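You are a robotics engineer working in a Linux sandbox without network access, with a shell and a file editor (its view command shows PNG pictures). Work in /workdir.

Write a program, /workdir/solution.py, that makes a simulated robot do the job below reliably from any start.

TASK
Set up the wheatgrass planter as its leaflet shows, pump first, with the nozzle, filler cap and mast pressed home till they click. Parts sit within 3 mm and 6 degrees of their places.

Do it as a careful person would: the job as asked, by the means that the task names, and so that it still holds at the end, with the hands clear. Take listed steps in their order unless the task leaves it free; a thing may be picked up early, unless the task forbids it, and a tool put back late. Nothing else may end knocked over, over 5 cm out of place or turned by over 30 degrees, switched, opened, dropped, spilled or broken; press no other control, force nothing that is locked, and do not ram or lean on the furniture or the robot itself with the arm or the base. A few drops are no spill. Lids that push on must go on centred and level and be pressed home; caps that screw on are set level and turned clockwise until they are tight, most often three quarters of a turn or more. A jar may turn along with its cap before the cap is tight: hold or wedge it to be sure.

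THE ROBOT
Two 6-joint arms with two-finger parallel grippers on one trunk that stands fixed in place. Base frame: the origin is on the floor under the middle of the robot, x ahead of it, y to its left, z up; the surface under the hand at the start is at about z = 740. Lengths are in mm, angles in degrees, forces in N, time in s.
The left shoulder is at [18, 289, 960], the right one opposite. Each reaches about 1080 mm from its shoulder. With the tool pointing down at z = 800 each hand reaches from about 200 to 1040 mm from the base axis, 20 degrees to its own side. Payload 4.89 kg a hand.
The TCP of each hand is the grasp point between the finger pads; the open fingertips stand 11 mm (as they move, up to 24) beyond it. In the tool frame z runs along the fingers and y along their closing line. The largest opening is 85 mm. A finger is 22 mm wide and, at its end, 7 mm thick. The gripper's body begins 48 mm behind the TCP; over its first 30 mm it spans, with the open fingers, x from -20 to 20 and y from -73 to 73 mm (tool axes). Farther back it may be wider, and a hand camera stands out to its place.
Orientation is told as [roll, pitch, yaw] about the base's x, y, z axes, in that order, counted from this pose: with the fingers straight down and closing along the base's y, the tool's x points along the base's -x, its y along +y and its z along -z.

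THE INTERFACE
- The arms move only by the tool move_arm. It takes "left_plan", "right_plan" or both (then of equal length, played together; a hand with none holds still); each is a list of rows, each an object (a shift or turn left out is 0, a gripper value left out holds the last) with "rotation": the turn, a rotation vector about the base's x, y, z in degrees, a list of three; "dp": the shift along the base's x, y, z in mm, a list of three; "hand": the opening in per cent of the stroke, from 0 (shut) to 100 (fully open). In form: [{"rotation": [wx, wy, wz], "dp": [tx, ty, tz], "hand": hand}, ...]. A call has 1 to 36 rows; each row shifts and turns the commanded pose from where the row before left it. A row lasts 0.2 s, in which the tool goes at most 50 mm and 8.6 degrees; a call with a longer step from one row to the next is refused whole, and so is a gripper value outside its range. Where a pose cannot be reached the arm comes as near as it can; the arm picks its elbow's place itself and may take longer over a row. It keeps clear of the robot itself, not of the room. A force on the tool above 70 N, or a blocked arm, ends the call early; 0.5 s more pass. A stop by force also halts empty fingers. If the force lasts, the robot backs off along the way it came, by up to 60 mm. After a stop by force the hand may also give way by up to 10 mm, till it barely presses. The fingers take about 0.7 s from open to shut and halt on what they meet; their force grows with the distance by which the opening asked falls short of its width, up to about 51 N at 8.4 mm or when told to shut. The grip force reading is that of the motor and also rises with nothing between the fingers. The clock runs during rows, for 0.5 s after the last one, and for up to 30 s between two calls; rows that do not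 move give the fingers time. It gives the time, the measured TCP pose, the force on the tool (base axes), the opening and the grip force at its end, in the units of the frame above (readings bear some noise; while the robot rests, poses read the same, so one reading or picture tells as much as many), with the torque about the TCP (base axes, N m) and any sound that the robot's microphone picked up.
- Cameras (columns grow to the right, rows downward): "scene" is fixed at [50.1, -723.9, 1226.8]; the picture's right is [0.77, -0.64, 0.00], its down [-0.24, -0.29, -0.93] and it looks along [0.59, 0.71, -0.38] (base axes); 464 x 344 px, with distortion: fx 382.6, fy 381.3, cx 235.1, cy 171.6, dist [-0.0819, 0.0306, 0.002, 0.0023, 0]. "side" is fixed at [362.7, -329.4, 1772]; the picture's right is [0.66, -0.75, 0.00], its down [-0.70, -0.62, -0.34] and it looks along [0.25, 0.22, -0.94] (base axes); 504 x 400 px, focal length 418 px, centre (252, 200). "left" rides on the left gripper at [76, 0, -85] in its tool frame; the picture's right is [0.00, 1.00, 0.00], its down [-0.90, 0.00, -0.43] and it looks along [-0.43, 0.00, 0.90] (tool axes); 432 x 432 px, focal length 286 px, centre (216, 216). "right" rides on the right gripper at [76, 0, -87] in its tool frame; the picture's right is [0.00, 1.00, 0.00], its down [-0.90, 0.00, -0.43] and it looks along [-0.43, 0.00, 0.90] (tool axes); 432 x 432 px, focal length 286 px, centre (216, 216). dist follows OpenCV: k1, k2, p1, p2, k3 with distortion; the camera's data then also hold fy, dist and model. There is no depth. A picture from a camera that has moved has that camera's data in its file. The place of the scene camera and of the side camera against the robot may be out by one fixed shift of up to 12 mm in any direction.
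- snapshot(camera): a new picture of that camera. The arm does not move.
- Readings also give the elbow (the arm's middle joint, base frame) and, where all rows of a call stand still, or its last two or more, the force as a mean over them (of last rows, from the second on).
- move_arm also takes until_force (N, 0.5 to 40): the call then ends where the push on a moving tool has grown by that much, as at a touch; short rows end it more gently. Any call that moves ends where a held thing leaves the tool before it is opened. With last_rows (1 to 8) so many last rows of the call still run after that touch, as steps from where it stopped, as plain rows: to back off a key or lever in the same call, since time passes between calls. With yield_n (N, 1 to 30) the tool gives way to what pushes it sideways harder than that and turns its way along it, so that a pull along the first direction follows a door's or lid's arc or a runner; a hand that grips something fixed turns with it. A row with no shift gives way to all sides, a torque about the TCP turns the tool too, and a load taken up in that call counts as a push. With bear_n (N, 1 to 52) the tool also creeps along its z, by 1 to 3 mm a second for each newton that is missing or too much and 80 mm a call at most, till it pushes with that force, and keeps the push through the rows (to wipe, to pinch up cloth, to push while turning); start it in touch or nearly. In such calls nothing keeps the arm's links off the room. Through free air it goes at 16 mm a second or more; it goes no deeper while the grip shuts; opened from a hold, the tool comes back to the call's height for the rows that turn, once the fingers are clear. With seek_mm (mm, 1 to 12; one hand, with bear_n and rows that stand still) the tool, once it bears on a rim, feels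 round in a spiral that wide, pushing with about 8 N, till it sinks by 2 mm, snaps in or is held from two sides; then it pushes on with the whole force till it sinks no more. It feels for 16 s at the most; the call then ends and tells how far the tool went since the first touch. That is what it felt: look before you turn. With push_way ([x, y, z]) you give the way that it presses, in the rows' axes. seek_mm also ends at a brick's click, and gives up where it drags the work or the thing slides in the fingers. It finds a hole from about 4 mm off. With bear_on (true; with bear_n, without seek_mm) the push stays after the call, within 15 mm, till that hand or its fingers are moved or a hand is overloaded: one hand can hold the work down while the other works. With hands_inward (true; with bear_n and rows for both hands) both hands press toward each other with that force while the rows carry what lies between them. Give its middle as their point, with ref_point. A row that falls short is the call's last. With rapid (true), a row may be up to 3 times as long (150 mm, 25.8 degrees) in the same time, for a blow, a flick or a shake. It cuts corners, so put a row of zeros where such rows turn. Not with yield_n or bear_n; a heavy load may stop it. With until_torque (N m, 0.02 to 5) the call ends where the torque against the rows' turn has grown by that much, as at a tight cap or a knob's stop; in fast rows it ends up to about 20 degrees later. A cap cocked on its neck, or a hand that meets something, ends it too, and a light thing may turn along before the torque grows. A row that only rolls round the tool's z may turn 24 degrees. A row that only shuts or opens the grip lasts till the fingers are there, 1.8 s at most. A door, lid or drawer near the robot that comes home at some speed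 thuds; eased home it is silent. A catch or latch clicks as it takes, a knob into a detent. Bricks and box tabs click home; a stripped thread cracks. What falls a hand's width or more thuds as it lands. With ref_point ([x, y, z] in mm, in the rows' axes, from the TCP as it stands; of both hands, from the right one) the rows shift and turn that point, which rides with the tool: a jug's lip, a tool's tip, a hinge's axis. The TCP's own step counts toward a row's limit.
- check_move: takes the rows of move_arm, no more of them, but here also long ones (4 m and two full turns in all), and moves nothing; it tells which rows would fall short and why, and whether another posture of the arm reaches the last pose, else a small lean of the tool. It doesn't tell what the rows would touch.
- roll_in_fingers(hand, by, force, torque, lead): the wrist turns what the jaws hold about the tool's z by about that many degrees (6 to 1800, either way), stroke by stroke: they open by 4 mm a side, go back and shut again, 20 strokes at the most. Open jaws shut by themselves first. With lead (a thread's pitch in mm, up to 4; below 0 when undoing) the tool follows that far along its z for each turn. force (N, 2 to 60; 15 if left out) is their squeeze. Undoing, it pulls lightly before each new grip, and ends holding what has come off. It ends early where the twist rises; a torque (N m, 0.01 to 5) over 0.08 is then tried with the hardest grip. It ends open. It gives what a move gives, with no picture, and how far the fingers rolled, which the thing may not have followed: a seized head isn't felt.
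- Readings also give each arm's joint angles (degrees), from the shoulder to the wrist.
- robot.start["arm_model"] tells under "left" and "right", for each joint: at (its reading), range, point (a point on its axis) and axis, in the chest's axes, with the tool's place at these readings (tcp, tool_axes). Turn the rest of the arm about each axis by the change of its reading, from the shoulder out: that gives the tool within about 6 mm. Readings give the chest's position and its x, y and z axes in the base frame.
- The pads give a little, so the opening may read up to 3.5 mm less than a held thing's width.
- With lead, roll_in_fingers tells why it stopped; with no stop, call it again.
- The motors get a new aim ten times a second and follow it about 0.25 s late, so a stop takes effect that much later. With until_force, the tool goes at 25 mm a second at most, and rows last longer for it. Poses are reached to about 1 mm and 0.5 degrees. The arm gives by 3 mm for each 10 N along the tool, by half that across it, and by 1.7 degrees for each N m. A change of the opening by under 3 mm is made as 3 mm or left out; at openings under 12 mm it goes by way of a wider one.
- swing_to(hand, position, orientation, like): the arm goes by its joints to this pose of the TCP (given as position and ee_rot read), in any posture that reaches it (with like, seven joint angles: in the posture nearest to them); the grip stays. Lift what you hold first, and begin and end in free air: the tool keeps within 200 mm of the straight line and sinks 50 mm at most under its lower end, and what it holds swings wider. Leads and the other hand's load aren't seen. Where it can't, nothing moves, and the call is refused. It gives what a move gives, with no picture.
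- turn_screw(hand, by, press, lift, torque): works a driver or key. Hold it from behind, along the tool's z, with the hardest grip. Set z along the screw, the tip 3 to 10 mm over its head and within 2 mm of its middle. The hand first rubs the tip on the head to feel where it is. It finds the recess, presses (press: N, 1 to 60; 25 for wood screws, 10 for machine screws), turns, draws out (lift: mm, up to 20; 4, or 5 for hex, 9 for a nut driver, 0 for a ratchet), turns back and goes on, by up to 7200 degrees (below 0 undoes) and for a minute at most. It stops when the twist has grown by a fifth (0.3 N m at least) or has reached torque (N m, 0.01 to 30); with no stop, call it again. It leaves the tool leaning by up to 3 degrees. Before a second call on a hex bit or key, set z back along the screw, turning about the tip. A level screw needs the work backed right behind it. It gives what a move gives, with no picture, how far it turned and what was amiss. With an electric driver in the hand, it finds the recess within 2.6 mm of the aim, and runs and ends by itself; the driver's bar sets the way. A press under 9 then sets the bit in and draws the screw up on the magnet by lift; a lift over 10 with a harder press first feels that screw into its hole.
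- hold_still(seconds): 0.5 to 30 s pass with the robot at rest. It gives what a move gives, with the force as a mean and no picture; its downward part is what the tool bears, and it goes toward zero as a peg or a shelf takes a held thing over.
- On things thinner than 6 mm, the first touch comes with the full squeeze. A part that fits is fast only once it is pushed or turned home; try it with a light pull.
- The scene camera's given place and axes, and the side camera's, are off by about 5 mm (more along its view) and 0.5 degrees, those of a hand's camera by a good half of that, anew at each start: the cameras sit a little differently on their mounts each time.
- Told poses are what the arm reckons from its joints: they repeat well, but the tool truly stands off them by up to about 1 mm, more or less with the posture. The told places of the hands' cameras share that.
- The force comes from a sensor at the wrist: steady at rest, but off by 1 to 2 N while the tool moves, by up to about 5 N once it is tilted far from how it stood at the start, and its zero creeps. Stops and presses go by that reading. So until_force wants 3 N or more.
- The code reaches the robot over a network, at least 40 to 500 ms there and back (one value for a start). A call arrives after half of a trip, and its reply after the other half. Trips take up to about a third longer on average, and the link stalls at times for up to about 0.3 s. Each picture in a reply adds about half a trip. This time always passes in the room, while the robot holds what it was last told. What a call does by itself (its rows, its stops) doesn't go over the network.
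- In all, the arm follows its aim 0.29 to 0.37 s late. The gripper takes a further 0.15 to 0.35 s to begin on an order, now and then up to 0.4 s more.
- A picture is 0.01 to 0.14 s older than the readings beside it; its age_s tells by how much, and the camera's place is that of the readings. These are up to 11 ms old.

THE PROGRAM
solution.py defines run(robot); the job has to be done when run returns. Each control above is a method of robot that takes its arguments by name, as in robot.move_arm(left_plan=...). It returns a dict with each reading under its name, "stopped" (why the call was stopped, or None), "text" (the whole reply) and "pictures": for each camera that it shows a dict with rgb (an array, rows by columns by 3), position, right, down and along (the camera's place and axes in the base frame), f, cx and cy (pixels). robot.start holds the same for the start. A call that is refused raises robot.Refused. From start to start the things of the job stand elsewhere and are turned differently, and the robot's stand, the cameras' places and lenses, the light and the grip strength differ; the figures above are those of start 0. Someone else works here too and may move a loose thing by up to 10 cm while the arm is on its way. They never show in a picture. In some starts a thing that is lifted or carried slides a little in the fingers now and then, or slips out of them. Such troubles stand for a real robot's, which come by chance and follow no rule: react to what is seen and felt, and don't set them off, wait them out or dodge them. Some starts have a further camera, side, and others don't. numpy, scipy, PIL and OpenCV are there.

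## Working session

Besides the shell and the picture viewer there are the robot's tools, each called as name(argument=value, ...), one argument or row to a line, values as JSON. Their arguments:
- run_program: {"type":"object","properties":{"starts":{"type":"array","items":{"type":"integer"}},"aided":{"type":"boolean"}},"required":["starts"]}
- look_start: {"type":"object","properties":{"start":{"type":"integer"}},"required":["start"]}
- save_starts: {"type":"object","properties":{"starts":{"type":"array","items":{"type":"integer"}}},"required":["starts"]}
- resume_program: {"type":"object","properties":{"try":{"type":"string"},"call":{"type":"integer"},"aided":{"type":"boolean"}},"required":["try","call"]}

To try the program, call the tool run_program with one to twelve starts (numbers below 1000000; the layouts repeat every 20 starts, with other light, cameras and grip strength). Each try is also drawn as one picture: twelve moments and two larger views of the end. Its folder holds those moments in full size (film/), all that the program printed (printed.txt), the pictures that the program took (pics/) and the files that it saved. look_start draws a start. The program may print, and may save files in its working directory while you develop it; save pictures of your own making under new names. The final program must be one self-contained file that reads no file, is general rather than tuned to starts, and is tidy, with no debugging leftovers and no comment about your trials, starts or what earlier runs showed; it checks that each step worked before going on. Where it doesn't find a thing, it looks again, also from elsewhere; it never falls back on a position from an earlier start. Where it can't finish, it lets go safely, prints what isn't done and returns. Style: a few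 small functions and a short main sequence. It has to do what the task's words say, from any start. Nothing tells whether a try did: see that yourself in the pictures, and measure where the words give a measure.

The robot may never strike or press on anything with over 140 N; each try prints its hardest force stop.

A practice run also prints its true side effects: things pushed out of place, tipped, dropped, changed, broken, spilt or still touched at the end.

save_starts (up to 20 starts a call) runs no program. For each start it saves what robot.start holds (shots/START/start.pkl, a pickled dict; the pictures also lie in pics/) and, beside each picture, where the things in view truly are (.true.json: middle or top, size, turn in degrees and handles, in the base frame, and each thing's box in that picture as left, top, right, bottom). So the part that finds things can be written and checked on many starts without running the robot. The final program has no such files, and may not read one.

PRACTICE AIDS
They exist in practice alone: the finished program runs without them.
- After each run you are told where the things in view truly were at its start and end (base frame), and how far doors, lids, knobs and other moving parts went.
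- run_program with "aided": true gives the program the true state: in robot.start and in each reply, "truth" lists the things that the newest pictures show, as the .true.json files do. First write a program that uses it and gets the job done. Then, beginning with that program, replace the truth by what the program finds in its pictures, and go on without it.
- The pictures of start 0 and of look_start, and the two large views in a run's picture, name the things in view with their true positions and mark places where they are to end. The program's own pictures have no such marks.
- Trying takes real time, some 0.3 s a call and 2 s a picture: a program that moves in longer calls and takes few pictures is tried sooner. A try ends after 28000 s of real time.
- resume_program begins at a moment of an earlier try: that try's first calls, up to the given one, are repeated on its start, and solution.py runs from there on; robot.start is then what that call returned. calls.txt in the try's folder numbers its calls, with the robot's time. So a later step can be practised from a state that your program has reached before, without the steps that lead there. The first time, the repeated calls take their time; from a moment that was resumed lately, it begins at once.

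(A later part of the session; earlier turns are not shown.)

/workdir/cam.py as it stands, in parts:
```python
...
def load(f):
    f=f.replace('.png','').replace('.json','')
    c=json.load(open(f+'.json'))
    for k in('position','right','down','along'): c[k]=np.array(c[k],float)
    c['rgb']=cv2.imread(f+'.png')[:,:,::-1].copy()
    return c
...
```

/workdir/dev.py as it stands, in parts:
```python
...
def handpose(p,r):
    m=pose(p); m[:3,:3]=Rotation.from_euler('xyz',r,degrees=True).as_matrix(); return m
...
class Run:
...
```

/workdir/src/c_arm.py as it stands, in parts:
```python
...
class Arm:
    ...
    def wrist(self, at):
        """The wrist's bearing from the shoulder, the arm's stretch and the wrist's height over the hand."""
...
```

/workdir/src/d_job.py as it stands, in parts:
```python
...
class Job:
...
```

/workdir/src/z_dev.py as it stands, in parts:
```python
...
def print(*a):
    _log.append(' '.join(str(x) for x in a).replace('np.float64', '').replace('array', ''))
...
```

View /workdir/v/a.png

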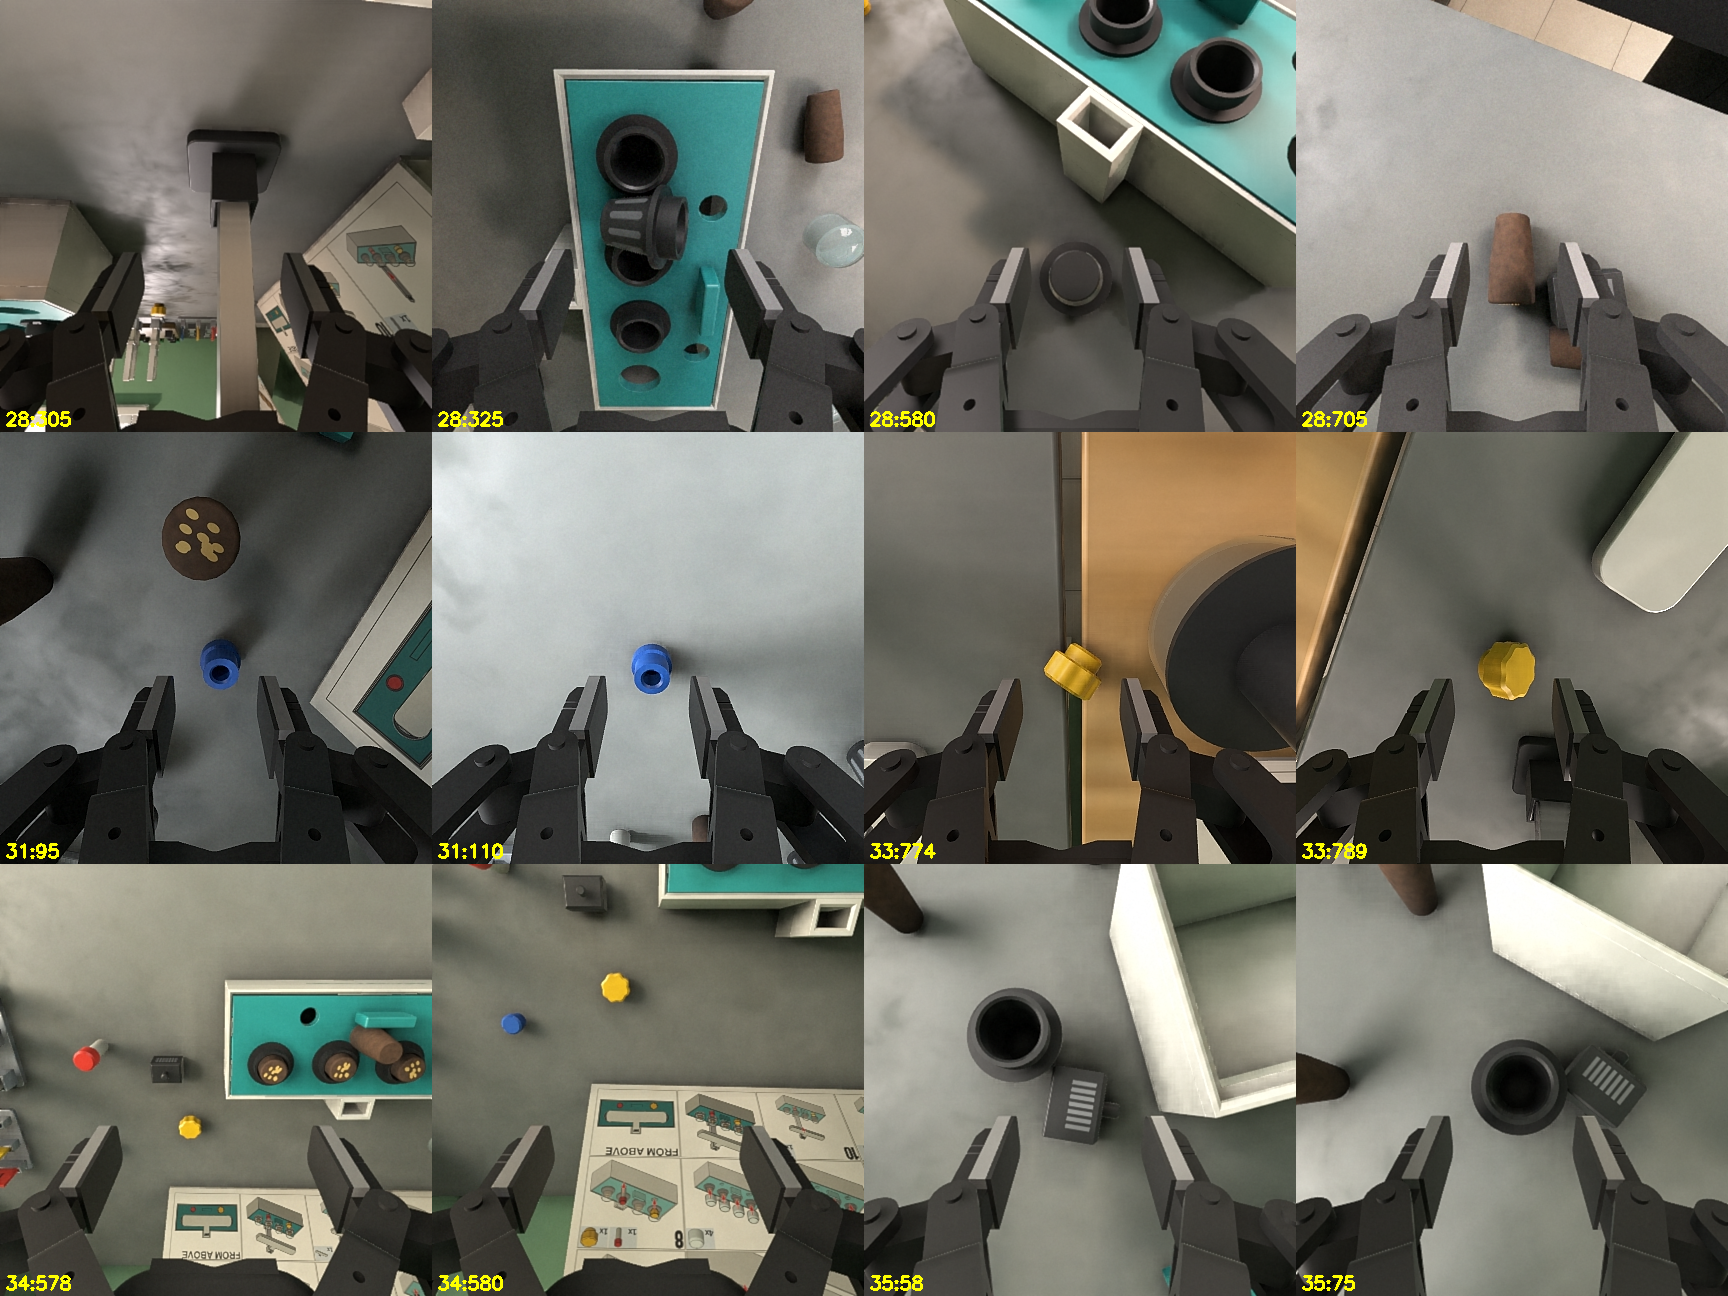

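```bash
cd /workdir && W=1100 P='^mast' python3 fl.py 030_start28 030_start33; W=1200 P='^dome.*(aside.*){3}' python3 fl.py 030_start31 030_start32 030_start35; python3 - <<'E'
from t1 import *
R=Run('030_start36'); job=Job(type('F',(),dict(start=pickle.load(open(glob.glob('shots/*/start.pkl')[0],'rb')))))
import json
for r in ('030_start36','030_start28','030_start31','030_start33'):
  rows=[]
  for c in Run(r).calls:
    for arm in job.arms:
        if c['name']=='move_arm' and arm.side+'_plan' in c['kw']:
            at=handpose(c[arm.side+'_position'],c[arm.side+'_ee_rot']); rows.append((round(arm.wrist(at)[1]),round(c[arm.side+'_joint angles'][3])))
  print(r,sorted(set(rows))[:12])
E
```

```text
== 030_start28 mast (69, 0, 27.5) plan .00 lean 0|cl@1128 .72 [-.3 -.2] 0|dropped at [661. 42. 855]|seated .80 [.3 1.1]|seated .90 [.2 -.8]|seated .99 [1.5 .8]|seated .99 [1.5 -.3]|spot@1141 .76 [672 15 752], 90 (.71 [749 -105 752], 90 (.28 [626 18 810], 0|##|plan 1.14 lean 0|cl@1144 .79 [-4.7 6.8] 90|plan 1.16 lean 0|cl@1147 .8 [4.4 -6.6] 90|plan 1.14 lean 0|cl@1150 .82 [-4.2 6.6] 90|plan 1.16 lean 0|cl@1153 .82 [-.1 . ] 90|aside .45 [752. 158. 752] 90 1|spot@1164 .59 [750 156 752], 90 (.47 [752 4 752], 90 (.41 [614 153 817], 90|spot@1172 .59 [749 157 752], 90 (.37 [629 144 822], 90|spot@1194 .72 [804 352 740], 0 (.64 [744 352 740], 0 (.64 [784 352 740], 0 (.43 [637 161 822], 90|result drops 9 failed pump:139 pot:604 pod:988|
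== 030_start33 mast (69, 0, 27.5) plan .01 lean 0|cl@880 .88 [-1. -1] 0|dropped at [684. 143. 855]|seated .84 [-1.2 .9]|seated .80 [.5 .3]|seated .84 [.7 .2]|seated .85 [-.2 -.2]|seated .99 [1.7 . ]|spot@894 .68 [859 268 747], 90 (.36 [965 261 752], 90 (.37 [681 260 822], 90|##|plan 1.12 lean 0|cl@897 .68 [-153.7 -21.2] 90|plan .70 lean 35|cl@901 .71 [9.6 1.3] 90|plan .85 lean 35|cl@905 .76 [. -.1] 90|aside .42 [45. 31. 740] 0 55|spot@918 .6 [450 311 740], 0 (.1 [595 330 822], 90|##|plan .03 lean 0|cl@921 .6 [-.3 -3.2] 0|h.26|t18.9|p18.4|h.44|t22.7|p22.5|h.50|t38.3|p15.6|h.28|t21.5|p21.1|h.38|t8.5|[953 heard snap]|push True [1.3 .4 -14.7]|seated .90 [5.9 .9]|planter .37 [-.6 1.1] -.2|seated .04 [-1. 2.2]|spot@966 .35 [682 270 822], 90|spot@974 .37 [696 -42 817], 90|spot@996 .66 [783 367 752], 90 (.63 [624 -316 740], 0 (.58 [824 373 740], 0 (.36 [698 261 817], 90|result drops 10 failed pump:141 cap:876|
== 030_start32 dome (14, 32, 73) plan .09 lean 0|cl@746 .89 [.8 -.3] 0|dropped at [639. 13. 897]|seated .70 [-.8 .8]|seated .81 [-.9 -1.1]|spot@759 .37 [593 238 761], 90 (.25 [515 14 740], 0 (.67 [572 242 831], 90|##|plan 1.22 lean 35|cl@763 .91 [. -.3] 180|aside .75 [399. -36. 761] 90 55|[768 heard None; stopped stopped in row 9 (left hand): the held thing left the tool; ]|dropped at [412. -32. 796]|seated .72 [-.9 1. ]|seated .80 [-1. -1.2]|spot@776 .89 [422 -35 774], 180 (.18 [527 69 740], 0 (.17 [437 -10 740], 0|##|plan 1.22 lean 35|cl@780 .92 [-.2 -.3] 180|aside .77 [42. -38. 761] 90 55|spot@792 .84 [421 -38 761], 90 (.59 [420 -7 761], 90 (.49 [435 -21 761], 90 (.2 [574 -53 831], 90|##|plan .66 lean 35|cl@795 .84 [-.2 .2] 90|aside .02 [42. -2. 740] 0 55|[800 heard None; stopped stopped in row 19 (left hand): the held thing left the tool; ]|dropped at [42. -2. 767]|seated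 .71 [-.9 .6]|seated .81 [-1.1 -1.2]|spot@808 .92 [420 -18 740], 0 (.23 [577 -52 831], 90|##|plan .00 lean 0|cl@810 .89 [. -.2] 0|h.39|t-.1|seated .74 [-1.2 -.1]
030_start36 [(146, 160), (147, 160), (153, 159), (198, 152), (199, 152), (204, 152), (205, 151), (224, 148), (225, 148), (229, 148), (230, 148), (231, 148)]
030_start28 [(184, 154), (185, 154), (190, 154), (193, 153), (199, 152), (209, 151), (211, 150), (221, 149), (223, 149), (227, 148), (230, 148), (233, 147)]
030_start31 [(218, 150), (219, 149), (225, 148), (234, 147), (239, 146), (255, 144), (260, 143), (265, 142), (276, 141), (278, 140), (280, 140), (284, 140)]
030_start33 [(187, 154), (193, 153), (197, 152), (197, 153), (200, 152), (202, 152), (205, 151), (208, 151), (248, 145), (258, 144), (260, 143), (261, 143)]
```

```bash
cd /workdir && wc -l src/*.py && cat src/a_shapes.py && cat build.sh
```

```text
  321 src/a_shapes.py
  306 src/b_vision.py
  145 src/c_arm.py
  685 src/d_job.py
   83 src/z_dev.py
 1540 total
"""Sets up the wheatgrass planter as its leaflet shows.

The hand cameras are calibrated on the deck. Every part is then found by its outline, taken,
checked in the fingers, set in its place by touch and checked once more. Lengths are in mm,
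angles in degrees; poses are 4 x 4 matrices in the base frame.
"""
from contextlib import suppress
from copy import copy
from dataclasses import dataclass, field

import cv2
import numpy as np
from scipy.optimize import least_squares
from scipy.spatial.transform import Rotation

UP = np.array([0., 0., 1.])


class Trouble(Exception):
    """A step did not work."""


# ---------------------------------------------------------------- poses

def pose(position=(0, 0, 0), yaw=0., turn=(0, 0, 0)):
    """The pose at a position, turned by yaw and then by a rotation vector."""
    matrix = np.eye(4)
    rotation = Rotation.from_rotvec(turn, degrees=True) * Rotation.from_euler('z', yaw, degrees=True)
    matrix[:3, :3], matrix[:3, 3] = rotation.as_matrix(), position
    return matrix


def moved(at, shift=(0, 0, 0), turn=(0, 0, 0)):
    """A pose shifted and turned about its own origin, along the base's axes."""
    matrix = pose(turn=turn) @ at
    matrix[:3, 3] = at[:3, 3] + shift
    return matrix


def apply(at, points):
    return np.asarray(points) @ at[:3, :3].T + at[:3, 3]


def yaw_of(at):
    return np.degrees(np.arctan2(at[1, 0] - at[0, 1], at[0, 0] + at[1, 1]))


def tilt_of(at):
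    return np.degrees(np.arccos(np.clip(at[2, 2], -1, 1)))


def angle_between(a, b):
    return np.degrees(np.arccos(np.clip(((a[:3, :3] * b[:3, :3]).sum() - 1) / 2, -1, 1)))


def wrap(angle, period=360):
    return (angle + period / 2) % period - period / 2


def apart(a, b):
    """The level distance between two poses."""
    return np.linalg.norm(a[:2, 3] - b[:2, 3])


def close_to(a, b, distance, angle):
    return np.linalg.norm(a[:3, 3] - b[:3, 3]) < distance and angle_between(a, b) < angle


def unit(vectors):
    return vectors / np.maximum(np.linalg.norm(vectors, axis=-1, keepdims=True), 1e-9)


# ---------------------------------------------------------------- shapes
# A shape is a table of points on a thing's edges. Each row holds a point, the normals of the two
# faces that meet there and the thing's tone. A point lies on the outline seen by a camera if just
# one of its two faces looks at that camera.

# Colours are logarithms: brightness, red against green and yellow against blue. For each tone:
# the mix of these that falls at its outline, a clear fall, its usual hue, the spread of the hue,
# its range of brightness, and whether a gleam may turn the fall into a rise.
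TONES = {
    'black': (-1, 0, 0, .25, 0, 0, .08, -9, -.1, 0),
    'glossy': (-1, 0, 0, .25, 0, 0, .08, -9, .1, 1),
    'shiny': (-1, 0, 0, .25, 0, 0, .15, -9, 9, 1),
    'white': (1, 0, 0, .18, 0, 0, .18, -.25, 9, 0),
    'pale': (1, 0, 0, .18, 0, 0, .18, -1, 9, 0),
    'clear': (.12, -1, -1, .06, -.06, -.045, .05, -.7, 9, 0),
    'milky': (1, .67, .33, .22, -.15, -.09, .1, -.7, 9, 0),
    'brown': (-.2, 1, 1, .2, .17, .21, .06, -9, .3, 0),
    'red': (0, 1, .5, .4, .95, .58, .12, -9, 9, 0),
    'yellow': (.4, 0, 1, .25, .14, 1.05, .12, -9, 9, 0),
    'blue': (0, -.5, -1, .3, -.42, -.74, .1, -9, 9, 0),
    'teal': (0, -1, -.5, .3, -.77, -.4, .12, -9, 9, 0),
}
TONE_TABLE = np.array(list(TONES.values()), np.float32)


def edge_rows(points, first, second, tone):
    points, first, second = np.broadcast_arrays(points, first, second)
    index = np.full((len(points), 1), list(TONES).index(tone))
    return np.hstack([points, unit(first), unit(second), index])


def lathe(profile, tone, walls=(), at=(0, 0), hole=False, count=28):
    """A convex round body (or a round hole) from (radius, height) pairs listed from below.

    walls numbers the stretches of the profile that are true surfaces.
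    """
    def ring(radius, height, shift=0.):
        angle = (np.arange(count) + shift) * 2 * np.pi / count
        return np.stack([radius * np.cos(angle), radius * np.sin(angle), np.full(count, height)], 1)

    steps = np.diff(np.array(profile, float), axis=0)
    faces = [(0, -1)] + [(-dz if hole else dz, -dr) for dr, dz in steps] + [(0, 1)]
    rows = [edge_rows(ring(*corner), ring(*faces[i]), ring(*faces[i + 1]), tone)
            for i, corner in enumerate(profile)]
    for i in walls:
        count_along = max(1, int(steps[i, 1] / 6))
        for share in (np.arange(count_along) + .5) / count_along:
            rows.append(edge_rows(ring(*(profile[i] + share * steps[i])), ring(*faces[i + 1], -.5),
                                  ring(*faces[i + 1], .5), tone))
    rows = np.vstack(rows)
    rows[:, :2] += at
    return rows


def block(size, heights, tone, at=(0, 0), flat=False, corner=2.):
    """A box between two heights; a flat one is just its top face, seen against anything."""
    half = np.array([size[0], size[1], heights[1] - heights[0]]) / 2
    middle, axes, rows = np.array([*at, np.mean(heights)]), np.eye(3), []
    for along, a, b in ((0, 1, 2), (1, 0, 2), (2, 0, 1))[:2 if flat else 3]:
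        reach = max(half[along] - corner, 0)
        offsets = np.linspace(-reach, reach, int(np.clip(reach / 2, 1, 20)) + 1)[:, None] * axes[along]
        for first in (axes[a], -axes[a]):
            for second in (axes[b], -axes[b])[:1 if flat else 2]:
                normals = (UP + first / 5, first / 5 - UP) if flat else (first, second)
                rows.append(edge_rows(middle + (first + second) * half + offsets, *normals, tone))
    return np.vstack(rows)


def between_heights(shape, low, high):
    return shape[(shape[:, 2] >= low) & (shape[:, 2] <= high)]


def tube(radii, heights, tone):
    """The flanks of a round body, without its end faces."""
    return between_heights(lathe(list(zip(radii, heights)), tone, [0]), heights[0] + 1, heights[1] - 1)


def placed(shape, at):
    turn = at[:3, :3].T
    return np.hstack([apply(at, shape[:, :3]), shape[:, 3:6] @ turn, shape[:, 6:9] @ turn, shape[:, 9:]])


# ---------------------------------------------------------------- the kit
# The planter's frame: x to its back, y to its left, z up from the table under the tank's middle.
# A part's frame is parallel to that, with the origin under the part.

POT_HOLES = [(14, -96), (14, -32), (14, 32), (14, 96)]
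CAP_HOLE, FLOAT_HOLE, CRADLE, SOCKET, HANDLE = (-32, 64), (-32, -64), (-24, 0), (69, 0), (-32, 0)

BOSS = block((26, 36), (0, 70), 'white', SOCKET, flat=True)
BRIM = block((112, 280), (0, 70), 'white', flat=True, corner=4)
RIM = np.vstack([BRIM, BOSS[BOSS[:, 0] > 60], block((15, 25.4), (0, 67.7), 'black', SOCKET, flat=True)])
HOLES = {at: lathe([(radius, 0), (radius, 8)], 'teal', at=at, hole=True)
         for at, radius in {CAP_HOLE: 10.5, FLOAT_HOLE: 8.6, **dict.fromkeys(POT_HOLES, 17.5)}.items()}
DECK, DECK_TOP = (np.vstack([block((102, 270), (0, 8), 'teal', flat=flat, corner=4), *HOLES.values()])
                  for flat in (False, True))
LEAFLET = placed(block((297, 421), (-1, 0), 'white', (148.5, 0), flat=True), pose(turn=(0, -60, 0)))
LEAFLET_FACE = np.array([(x, y, x * 3 ** .5) for x in range(10, 148, 10) for y in range(-200, 201, 20)])
SLEEVE, SLEEVE_TOP = (block((20.5, 28.7), (0, 21.5), 'pale', flat=flat) for flat in (False, True))
HOOD_HOLE = block((10.3, 18.4), (0, 21.4), 'black', flat=True)
HOOD = np.vstack([block((43.6, 219.2), (1, 16), 'pale', (-55.2, 0), corner=9), SLEEVE[SLEEVE[:, 0] > -8], HOOD_HOLE])
PUMP = block((25.1, 35.7), (0, 25.8), 'glossy')
GRILL = np.array([(12.6, y, z) for y in range(-10, 11) for z in (12, 15, 18)])
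NOZZLE = lathe([(9, 0), (10.75, 13), (10.75, 18.5), (8.6, 21.5)], 'blue', walls=[1])
POT = lathe([(13.1, 0), (22.8, 30), (22.8, 33.3), (17, 43.2)], 'shiny')
MOUTH = lathe([(14, 43.1), (14, 43.2)], 'black')
POD = lathe([(9.4, 0), (12.6, 47.8)], 'brown', walls=[0])
DOME, MILKY_DOME = (lathe([(20.4, 0), (21, 24.2), (15.2, 31), (8, 34)], tone, [0, 1]) for tone in ('clear', 'milky'))
FLOAT_HEAD = lathe([(11.15, 38.7), (11.15, 52.6)], 'red', walls=[0])
STEM = between_heights(lathe([(8, 0), (8, 38)], 'white', walls=[0]), 0, 37)
CAP_HEAD = lathe([(13.8, 7.9), (13.8, 21.3)], 'yellow', walls=[0])
PLUG = between_heights(lathe([(10, 0), (10, 8)], 'yellow', walls=[0]), 0, 7)
SHAFT = block((14, 24), (0, 142.4), 'shiny')
TENON = block((10, 18), (142.4, 162.2), 'black')
HOLDER = block((48, 48), (0, 6), 'black', corner=6)


@dataclass
class Kind:
    """How a part looks and how it is handled."""
    shape: np.ndarray
    spots: list             # points in it, each with the tone there
    height: float
    width: float = 0        # between the fingers
    grip: tuple = (0, 0, 0)  # where the fingertips go
    squeeze: float = 3      # by how much the opening asked falls short of the width
    entry: float = 0        # how far over its seat it first can touch
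    nudge: float = 9        # the push that it gets if it catches on its way in
    clicks: bool = False
    period: int = 0         # it looks the same after this turn; 0 if it is round
    step: float = 4         # the grid on which it is searched for
    sway: int = 180         # how far it may stand turned


KINDS = {
    'deck': Kind(DECK, [((*HANDLE, 30), 'teal'), ((0, 125, 8), 'teal'), ((0, -125, 8), 'teal')],
                 30, 44, (*HANDLE, 12), 10, 8, period=360, step=8),
    'tank': Kind(RIM, [((*SOCKET, 68), 'black')], 70, period=360, step=7, sway=25),
    'leaflet': Kind(LEAFLET, [((2, -200, 3), 'white'), ((2, 200, 3), 'white')], 0, period=360, step=8, sway=15),
    'holder': Kind(np.vstack([TENON, HOLDER]), [((0, 0, 157), 'black')], 162, period=180),
    'mast': Kind(np.vstack([TENON, between_heights(SHAFT, 40, 143)]), [((0, 0, 157), 'black')],
                 162, 24, (0, 0, 105), 9, 44, 14, clicks=True, period=180),
    'hood': Kind(HOOD, [((0, 0, 19), 'black'), ((-55, 60, 16), 'pale'), ((-55, -60, 16), 'pale')],
                 21, 29, (0, 0, 3), 9, 20, 18, period=360, step=6),
    'pot': Kind(np.vstack([POT, MOUTH]), [((0, 0, 30), 'black')], 43, 34.6, (0, 0, 35), 3, 30),
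    'pod': Kind(POD, [((0, 0, 24), 'brown')], 49, 25, (0, 0, 39), 2.5, 40),
    'dome': Kind(DOME, [((0, 0, 18), 'clear')], 34, 41.4, (0, 0, 10), 3, 10),
    'milky dome': Kind(MILKY_DOME, [((0, 0, 18), 'milky')], 34),
    'float': Kind(FLOAT_HEAD, [((0, 0, 46), 'red')], 54, 22.4, (0, 0, 41), 8, 38),
    'cap': Kind(CAP_HEAD, [((0, 0, 15), 'yellow')], 23, 28.5, (0, 0, 11), 9, 8, clicks=True),
    'nozzle': Kind(NOZZLE, [((0, 0, 14), 'blue')], 22, 21.4, (0, 0, 7), 9, 10, clicks=True),
    'pump': Kind(PUMP, [((0, 0, 13), 'black')], 38, 36, (0, 0, 12), 6, 6, period=180),
}

# What a part looks like against the deck, where that is not as on the table.
ON_DECK = {'dome': 'milky dome'}

# Holds across a part, with their widths, by which it can be brought to a handier place.
CROSSWISE = {'pump': [((0, 0, 12), 26)], 'hood': [((-55, -40, 3), 44), ((-55, 40, 3), 44)]}

# What shows of a part in its seat, where that is not its whole shape.
SEATED = {
    'pump': block((25.1, 35.7), (0, 25.8), 'glossy', flat=True),
    'deck': DECK_TOP,
    'pot': lathe([(22.8, 30), (22.8, 33.3), (17, 43.2)], 'black'),
    'dome': MILKY_DOME,
    'mast': TENON,
    'hood': np.vstack([SLEEVE_TOP[SLEEVE_TOP[:, 0] > -8], HOOD_HOLE]),
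}
SEEDS = np.array([(x, y, 48) for x in range(-9, 10) for y in range(-9, 10)])

# The upper edges of the narrow holes, in the planter's frame.
NARROW = {name: placed(between_heights(HOLES[hole], 7, 9), pose(UP * 62))
          for name, hole in (('float', FLOAT_HOLE), ('cap', CAP_HOLE))}

# For a part that has fallen over: the turns about its x and y after which it rests, the heights at
# which it can be taken, and its shape as seen from the side.
FALLEN = {
    'pump': ([(90, 0), (0, 90), (140, 0)], [13], np.vstack([PUMP, tube((4, 4), (25, 39), 'glossy')])),
    'nozzle': ([(0, 84), (0, 180)], [14], np.vstack([NOZZLE, tube((9, 9), (0, 12), 'blue')])),
    'pot': ([(0, 72), (0, 180)], [31, 12], np.vstack([POT, tube((13.1, 16.5), (0, 30), 'shiny'),
                                                      tube((17.2, 17.2), (34, 43), 'shiny')])),
    'pod': ([(0, 86)], [30, 14], POD),
    'dome': ([(0, 90), (0, 180)], [16], DOME),
    'float': ([(0, 85)], [43, 18], np.vstack([FLOAT_HEAD, STEM])),
    'cap': ([(0, 64), (0, 90), (0, 180)], [14], np.vstack([CAP_HEAD, PLUG])),
    'mast': ([(90, 0), (0, 90)], [105, 70], np.vstack([between_heights(TENON, 143, 163), SHAFT])),
}

# The leaflet's steps: each part and its seat in the planter's frame.
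STEPS = [('pump', (*CRADLE, 5)), ('nozzle', (*CRADLE, 33)), ('deck', (0, 0, 62)),
         *[(name, (*hole, height)) for name, height in (('pot', 40), ('pod', 43), ('dome', 73)) for hole in POT_HOLES],
         ('float', (*FLOAT_HOLE, 32)), ('cap', (*CAP_HOLE, 62)), ('mast', (*SOCKET, 27.5)), ('hood', (*SOCKET, 170))]


@dataclass(eq=False)
class Part:
    name: str
    at: np.ndarray
    views: list = field(default_factory=list)   # the pictures in which it was found again

    @property
    def kind(self):
        return KINDS[self.name]

    @property
    def upright(self):
        return tilt_of(self.at) < 30

    @property
    def shape(self):
        if self.name in FALLEN and 30 < tilt_of(self.at) < 150:
            return FALLEN[self.name][2]
        return POT if self.name == 'pot' and not self.upright else self.kind.shape     # without its mouth

    def under(self, frame):
        """The part, with its pose taken as one within a frame."""
        return Part(self.name, frame @ self.at)

    def points(self):
        x, y, _ = self.kind.grip
        inner = LEAFLET_FACE if self.name == 'leaflet' else [(x, y, 0), (x, y, self.kind.height)]
        return apply(self.at, np.vstack([self.shape[:, :3], inner]))


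def resting(name, turn):
    """The pose of a part that is turned by a rotation vector and rests on the plane z = 0."""
    part = Part(name, pose(turn=turn))
    return moved(part.at, -apply(part.at, part.kind.spots[0][0]) * (1, 1, 0) - UP * part.points()[:, 2].min()
                 if not part.upright else (0, 0, 0))


def fingertip(opening):
    """How far the fingertips stand beyond the TCP."""
    return np.sqrt(57 ** 2 - (opening / 2 - 6) ** 2) - 32.8


def hand_boxes(opening):
    """The hand as boxes (least and greatest x, y, z) in the frame of its pose, z pointing up."""
    gap, tip = opening / 2, -fingertip(opening)
    sides = [(-11, 11, gap, gap + 14, tip, tip + 50), (-19, 19, gap + 2, gap + 24, tip + 40, 50),
             (-19, 19, gap + 2, min(gap + 44, 75), tip + 48, 60)]
    mirrored = [(x0, x1, -y1, -y0, z0, z1) for x0, x1, y0, y1, z0, z1 in sides]
    return np.array(sides + mirrored + [(-20, 20, -73, 73, 48, 80), (-100, 0, -25, 25, 68, 120),
                                        (-45, 45, -45, 45, 78, 250)])


def corners(box):
    return np.array([(x, y, z) for x in box[:2] for y in box[2:4] for z in box[4:]])
#!/bin/sh
# note(...) lines are development logging; the final build drops them
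cd /workdir; if [ "$1" = final ]; then cat src/[a-y]_*.py | grep -v '^ *note(' > solution.py; else cat src/[a-z]_*.py > solution.py; fi; python3 -m py_compile solution.py && wc -l solution.py
```

```bash
cd /workdir && cat src/b_vision.py
```

```text
# ---------------------------------------------------------------- seeing

TABLE = (265, 1090, -480, 540)      # the least and greatest x and y at which things are looked for


def balanced(rgb):
    """A picture's colours, in which the grey of the table is about zero."""
    image = cv2.GaussianBlur(rgb.astype(np.float32) + 1, (0, 0), .6)
    pixels = cv2.blur(image, (5, 5))[::4, ::4].reshape(-1, 3)
    pixels = pixels[(pixels.min(1) > 45) & (pixels.max(1) < 245)]
    casts, cast = np.log(pixels / pixels[:, 1:2]), np.zeros(3)
    for width in (.3, .15, .08, .05):
        distance = np.abs(casts - cast).max(1)
        grey = distance <= max(width, np.percentile(distance, 5))
        cast = np.median(casts[grey], 0)
    channels = np.log(.1 + .9 * image / np.exp(cast) / np.median(pixels[grey, 1]))
    return (channels @ np.array([(1 / 3, 1, .5), (1 / 3, -1, .5), (1 / 3, 0, -1)])).astype(np.float32)


class View:
    """A picture of a hand's camera, with the pose of the hand at that time."""

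    def __init__(self, picture, hand, opening, mount):
        self.hand, self.opening = hand, opening
        self.focal, self.centre = picture['f'], np.array([picture['cx'], picture['cy']])
        self.told = pose(picture['position'])
        axes = np.stack([picture[axis] for axis in ('right', 'down', 'along')], 1)
        self.told[:3, :3] = Rotation.from_matrix(axes).as_matrix()
        self.image = balanced(picture['rgb'])
        self.detail = self.image - cv2.GaussianBlur(self.image, (0, 0), 4)     # without soft shadows
        self.glare = (cv2.blur(picture['rgb'], (2, 2)).min(2) > 245).astype(np.uint8)
        self.remount(mount)

    def mounted(self, mount):
        return self.told @ pose(mount[:3], turn=mount[3:])

    def remount(self, mount):
        """Corrects the camera's pose by the error of its mount and masks the fingers."""
        self.camera = self.mounted(mount)
        self.free = np.zeros(self.image.shape[:2], np.uint8)
        self.free[2:-2, 2:-2] = 1
        for box in hand_boxes(self.opening)[:7]:
            self.hide(apply(self.hand, corners(box)))

    def hide(self, points):
        hull = cv2.convexHull(self.project(points).round().astype(np.int32))
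        cv2.fillConvexPoly(self.free, hull, 0)
        cv2.polylines(self.free, [hull], True, 0, 5)

    def without(self, bodies):
        """The view with some convex bodies, each given by points, masked."""
        view = copy(self)
        view.free = self.free.copy()
        for points in bodies:
            view.hide(points)
        return view

    def project(self, points, camera=None):
        camera = self.camera if camera is None else camera
        local = (points - camera[:3, 3]) @ camera[:3, :3]
        return self.centre + self.focal * local[..., :2] / np.maximum(local[..., 2:], 15)

    def sees(self, pixels):
        return sample(self.free, pixels) > 0


def sample(image, pixels):
    """An image's values at pixels; zero outside it."""
    count = pixels[..., 0].size
    grid = np.zeros((count // 500 + 1, 500, 2), np.float32)
    grid.reshape(-1, 2)[:count] = pixels.reshape(-1, 2) - .5
    values = cv2.remap(image, grid, None, cv2.INTER_LINEAR)
    return values.reshape(-1, *image.shape[2:])[:count].reshape(pixels.shape[:-1] + image.shape[2:])


def likeness(colours, tones):
    """How well colours match tones (rows of TONE_TABLE), from 0 to 1. Glare may make a hue pale."""
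    hue, usual = colours[..., 1:], tones[..., 4:6]
    bleached = (colours[..., 0] > .18) & (usual[..., 1] > 1)    # yellow under a lamp
    depth = np.clip((hue * usual).sum(-1) / ((usual ** 2).sum(-1) + 1e-9), .3 * ~bleached, 1.5)
    distance = np.linalg.norm(hue - depth[..., None] * usual, axis=-1) / tones[..., 6]
    return np.clip(3 - 2 * distance, 0, 1) * (colours[..., 0] >= tones[..., 7]) * (colours[..., 0] <= tones[..., 8])


def outline(shape, shifts, view):
    """For a shape at many shifts: which shift, point, outward normal and tone of outline points."""
    rays = shifts - view.camera[:3, 3]
    first, second = ((shape[:, :3] * normal).sum(1) + rays @ normal.T
                     for normal in (shape[:, 3:6], shape[:, 6:9]))
    which, row = np.nonzero(first * second < 0)
    normals = unit(np.abs(second[which, row, None]) * shape[row, 3:6]
                   + np.abs(first[which, row, None]) * shape[row, 6:9])
    return which, shape[row, :3] + shifts[which], normals, TONE_TABLE[shape[row, 9].astype(int)]


def falls(image, inner, outer, tones):
    """The fall of each tone between two pixels, as a share of a clear one."""
    fall = ((sample(image, inner) - sample(image, outer)) * tones[..., :3]).sum(-1) / tones[..., 3]
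    return np.where(tones[..., 9] > 0, np.abs(fall), fall)


def scores(shape, shifts, views, margin, strict=False):
    """The share of a shape's outline that the views show, for each shift.

    A strict score counts only edges that are sharp and run along the outline.
    """
    shown, seen = np.zeros((2, len(shifts)))
    for view in views:
        which, points, normals, tones = outline(shape, shifts, view)
        inner, outer = view.project(points - margin * normals), view.project(points + margin * normals)
        if strict:
            middle, along = (inner + outer) / 2, (outer - inner)[:, ::-1] * (.5, -.5)
            fall = 5 * falls(view.detail, inner, outer, tones)
            fall -= 7 * np.abs(falls(view.detail, middle + along, middle - along, tones))
        else:
            fall = falls(view.image, inner, outer, tones)
        fits = likeness(sample(view.image, view.project(points - 2.5 * normals) if strict else inner), tones)
        weight = (view.sees(inner) & view.sees(outer)) * unit(view.camera[:3, 3] - points)[:, 2] ** 3
        weight *= 1 - sample(view.glare, inner) * sample(view.glare, outer)
        weight /= np.bincount(which)[which]
        shown += np.bincount(which, weight * fits * np.clip(fall, 0, 1), len(shifts))
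        seen += np.bincount(which, weight, len(shifts))
    return shown / np.maximum(seen, min(.15 * len(views), .6))


def score(shape, at, views):
    return scores(placed(shape, at), np.zeros((1, 3)), views, 1.3, strict=True)[0]


def edges(shape, view, reach):
    """Outline points with the pixels of the edges found near them, and their normals in the picture."""
    _, points, normals, tones = outline(shape, np.zeros((1, 3)), view)
    pixels, normals = view.project(points), unit(normals @ view.camera[:3, :2])
    widths = np.maximum(reach * view.focal / np.linalg.norm(points - view.camera[:3, 3], axis=1), 2)
    keep = view.sees(pixels + normals * widths[:, None]) & view.sees(pixels - normals * widths[:, None])
    points, pixels, normals, tones, widths = (a[keep] for a in (points, pixels, normals, tones, widths))
    if not len(points):
        return points, pixels, normals
    steps = np.arange(-widths.max() - .25, widths.max() + .5, .25)
    inner, outer = (pixels[:, None] + (steps[:, None] + shift) * normals[:, None] for shift in (-.75, .75))
    fall = falls(view.detail, inner, outer, tones[:, None])
    peaks = (fall >= np.roll(fall, 1, 1)) & (fall >= np.roll(fall, -1, 1)) & (np.abs(steps) < widths[:, None])
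    merit = fall * peaks * (1 - .5 * (steps / widths[:, None]) ** 2)
    found = merit.max(1) > .15
    return points[found], (pixels + steps[merit.argmax(1), None] * normals)[found], normals[found]


def robust(misses, start):
    return least_squares(misses, start, loss='cauchy', f_scale=.6, max_nfev=25).x


LEVEL = np.eye(6)[[0, 1, 5]] * 10
LOOSE = np.eye(6) * 10


def fit(shape, at, views, freedom=LEVEL, reaches=(4, 2, 1.2)):
    """The pose at which a shape's outline lies on the pictures' edges.

    Each row of freedom is a shift and a turn of the size that the pose may be out by.
    """
    def changed(amounts):
        change = amounts @ freedom
        return moved(at, change[:3], change[3:])

    amounts = np.zeros(len(freedom))
    for reach in reaches:
        now = changed(amounts)
        found = [(view, *edges(placed(shape, now), view, reach)) for view in views]

        def misses(trial):
            change = changed(trial) @ np.linalg.inv(now)
            return np.concatenate([((view.project(apply(change, points)) - pixels) * normals).sum(1) / reach
                                   for view, points, pixels, normals in found] + [trial / 2])
        amounts = robust(misses, amounts)
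    return changed(amounts)


def shows(views, points, tone, unseen=0):
    """The share of the views in which points have a tone; unseen stands in where there is none."""
    votes, seen = 0, 0
    for view in views:
        pixels = view.project(points)
        weight = view.sees(pixels) * unit(view.camera[:3, 3] - points)[..., 2] ** 3
        votes, seen = votes + weight * likeness(sample(view.image, pixels), np.array(TONES[tone])), seen + weight
    return (votes + unseen * np.maximum(.1 - seen, 0)) / np.maximum(seen, .1)


def pump_lies(at):
    """The poses of the pump that have much the same outline, since it is as deep as it is high."""
    ways = [at @ pose(UP * 12.75, turn=(0, turn, 0)) @ pose(UP * -12.75) for turn in (0, 90, 180, 270)]
    return [way for way in ways if tilt_of(way) < 100] if tilt_of(at) < 100 else [at]


def grill_contrast(at, views):
    """By how much the pump's grills are lighter than the walls under them."""
    contrast, seen = 0, 0
    for view in views:
        for face in (at, at @ pose(yaw=180)):
            bars, wall = (view.project(apply(face, points)) for points in (GRILL, GRILL * (1, 1, .3)))
            weight = max(unit(view.camera[:3, 3] - face[:3, 3]) @ face[:3, 0], 0) * view.sees(bars).all()
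            contrast += weight * (sample(view.image, bars) - sample(view.image, wall))[:, 0].mean()
            seen += weight
    return contrast / max(seen, .5)


def stances(name, height, fallen=False):
    """The ways in which a part may rest at a height, turned finely enough for a search."""
    kind = KINDS[name]
    poses = []
    for turn in [(0, 0)] + (FALLEN[name][0] if fallen and name in FALLEN else []):
        part = Part(name, moved(resting(name, (*turn, 0)), UP * height))
        period = kind.period if np.linalg.norm(turn) % 180 == 0 else 360
        step = min(np.degrees(1.5 * kind.step / np.abs(part.points()[:, :2]).max()), 22.5)
        poses += [pose(yaw=yaw) @ part.at for yaw in np.arange(0, max(period, 1), step) if abs(wrap(yaw)) <= kind.sway]
    return poses


def search(name, bases, area, views, count=1, taken=lambda points: np.zeros(len(points), bool)):
    """The best scores and poses of a part: one of the base poses, shifted within an area."""
    kind = KINDS[name]
    grid = np.meshgrid(np.arange(*area[:2], kind.step), np.arange(*area[2:], kind.step), [0.])
    grid, hits, sifted = np.stack(grid, -1).reshape(-1, 3), [], {}
    grid = grid[~taken(grid)]
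    for base in bases:
        shifts, key = grid, ()
        for point, tone in kind.spots:
            key += tuple(apply(base, point).round())
            if key not in sifted:
                sifted[key] = shifts[shows(views, shifts + apply(base, point), tone, len(key) > 3) > .2]
            shifts = sifted[key]
        shape = placed(Part(name, base).shape, base)
        for rows in (shape[::max(1, len(shape) // 40)], shape):
            rating = scores(rows, shifts, views, kind.step * .85)
            best = np.argsort(-rating)[:max(15, 200 * count // len(bases))]
            shifts, rating = shifts[best], rating[best]
        hits += [(value, moved(base, shift)) for value, shift in zip(rating, shifts)]
    fitted, tilts = [], {round(tilt_of(base)) for base in bases}
    for tilt in tilts:
        for _, at in distinct([hit for hit in hits if round(tilt_of(hit[1])) == tilt], count + 4 + len(views), 6, 35):
            shape = Part(name, at).shape
            at = fit(shape, at, views, LEVEL[:3 if kind.period or tilt % 180 else 2], (kind.step * 1.2, 2.5, 1.5))
            value = score(shape, at, views) - (.05 if tilt else 0)
            if name == 'pump':
                ways = pump_lies(at) if len(tilts) > 1 else [at]
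                at = max(ways, key=lambda way: grill_contrast(way, views) - tilt_of(way) / 550)
                value *= .88 + np.clip(grill_contrast(at, views), 0, .27)
            if not taken(apply(at, [kind.spots[0][0]]))[0]:
                fitted.append((value, at))
    return distinct(fitted, count, 20, 360)


def distinct(hits, count, distance, angle):
    """The best scores and poses that differ from each other by a distance or an angle."""
    picked = []
    for value, at in sorted(hits, key=lambda hit: -hit[0]):
        if all(apart(at, other) > distance or angle_between(at, other) > angle for _, other in picked):
            picked.append((value, at))
        if len(picked) == count:
            break
    return picked


def around(at, reach):
    """The part of the table within a reach of a pose."""
    span = np.array([-reach, reach])
    return (*np.clip(at[0, 3] + span, *TABLE[:2]), *np.clip(at[1, 3] + span, *TABLE[2:]))


def cluttered(views, points):
    """Which points of the table's plane no view shows as bare table."""
    bare, seen = np.zeros((2, len(points)))
    for view in views:
        shade = cv2.GaussianBlur(view.image[..., 0], (0, 0), 1)
        sharp = np.hypot(cv2.Sobel(shade, -1, 1, 0), cv2.Sobel(shade, -1, 0, 1)) > .37
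        busy = sharp & (view.free > 0)
        busy = cv2.morphologyEx(busy.astype(np.uint8), cv2.MORPH_CLOSE, np.ones((13, 13), np.uint8))
        pixels = view.project(points)
        weight = view.sees(pixels) * unit(view.camera[:3, 3] - points)[:, 2] ** 3
        bare, seen = bare + weight * (sample(busy, pixels) == 0), seen + weight
    return (seen > 0) & (bare < .25 * seen)


def calibrate(views, deck, rise):
    """The error of a camera's mount and the deck's pose that make all views of the deck agree.

    rise is how far the deck's height may be out.
    """
    def deck_at(values):
        return moved(deck, values[6:9] * (1, 1, rise / 10), (0, 0, values[9]))

    values = np.zeros(10)
    for reach in (14, 10, 7, 4, 2.5, 1.5, 1.5):
        now = deck_at(values)
        found = [(view, *edges(placed(KINDS['deck'].shape, now), view, reach)) for view in views]

        def misses(trial):
            change = deck_at(trial) @ np.linalg.inv(now)
            return np.concatenate(
                [((view.project(apply(change, points), view.mounted(trial[:6])) - pixels) * normals).sum(1) / reach
                 for view, points, pixels, normals in found] + [trial[:3] / 20, trial[3:6] / 2, trial[8:9] / 10])
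        values = robust(misses, values)
        for view in views:
            view.remount(values[:6])
    return values[:6], deck_at(values)
```

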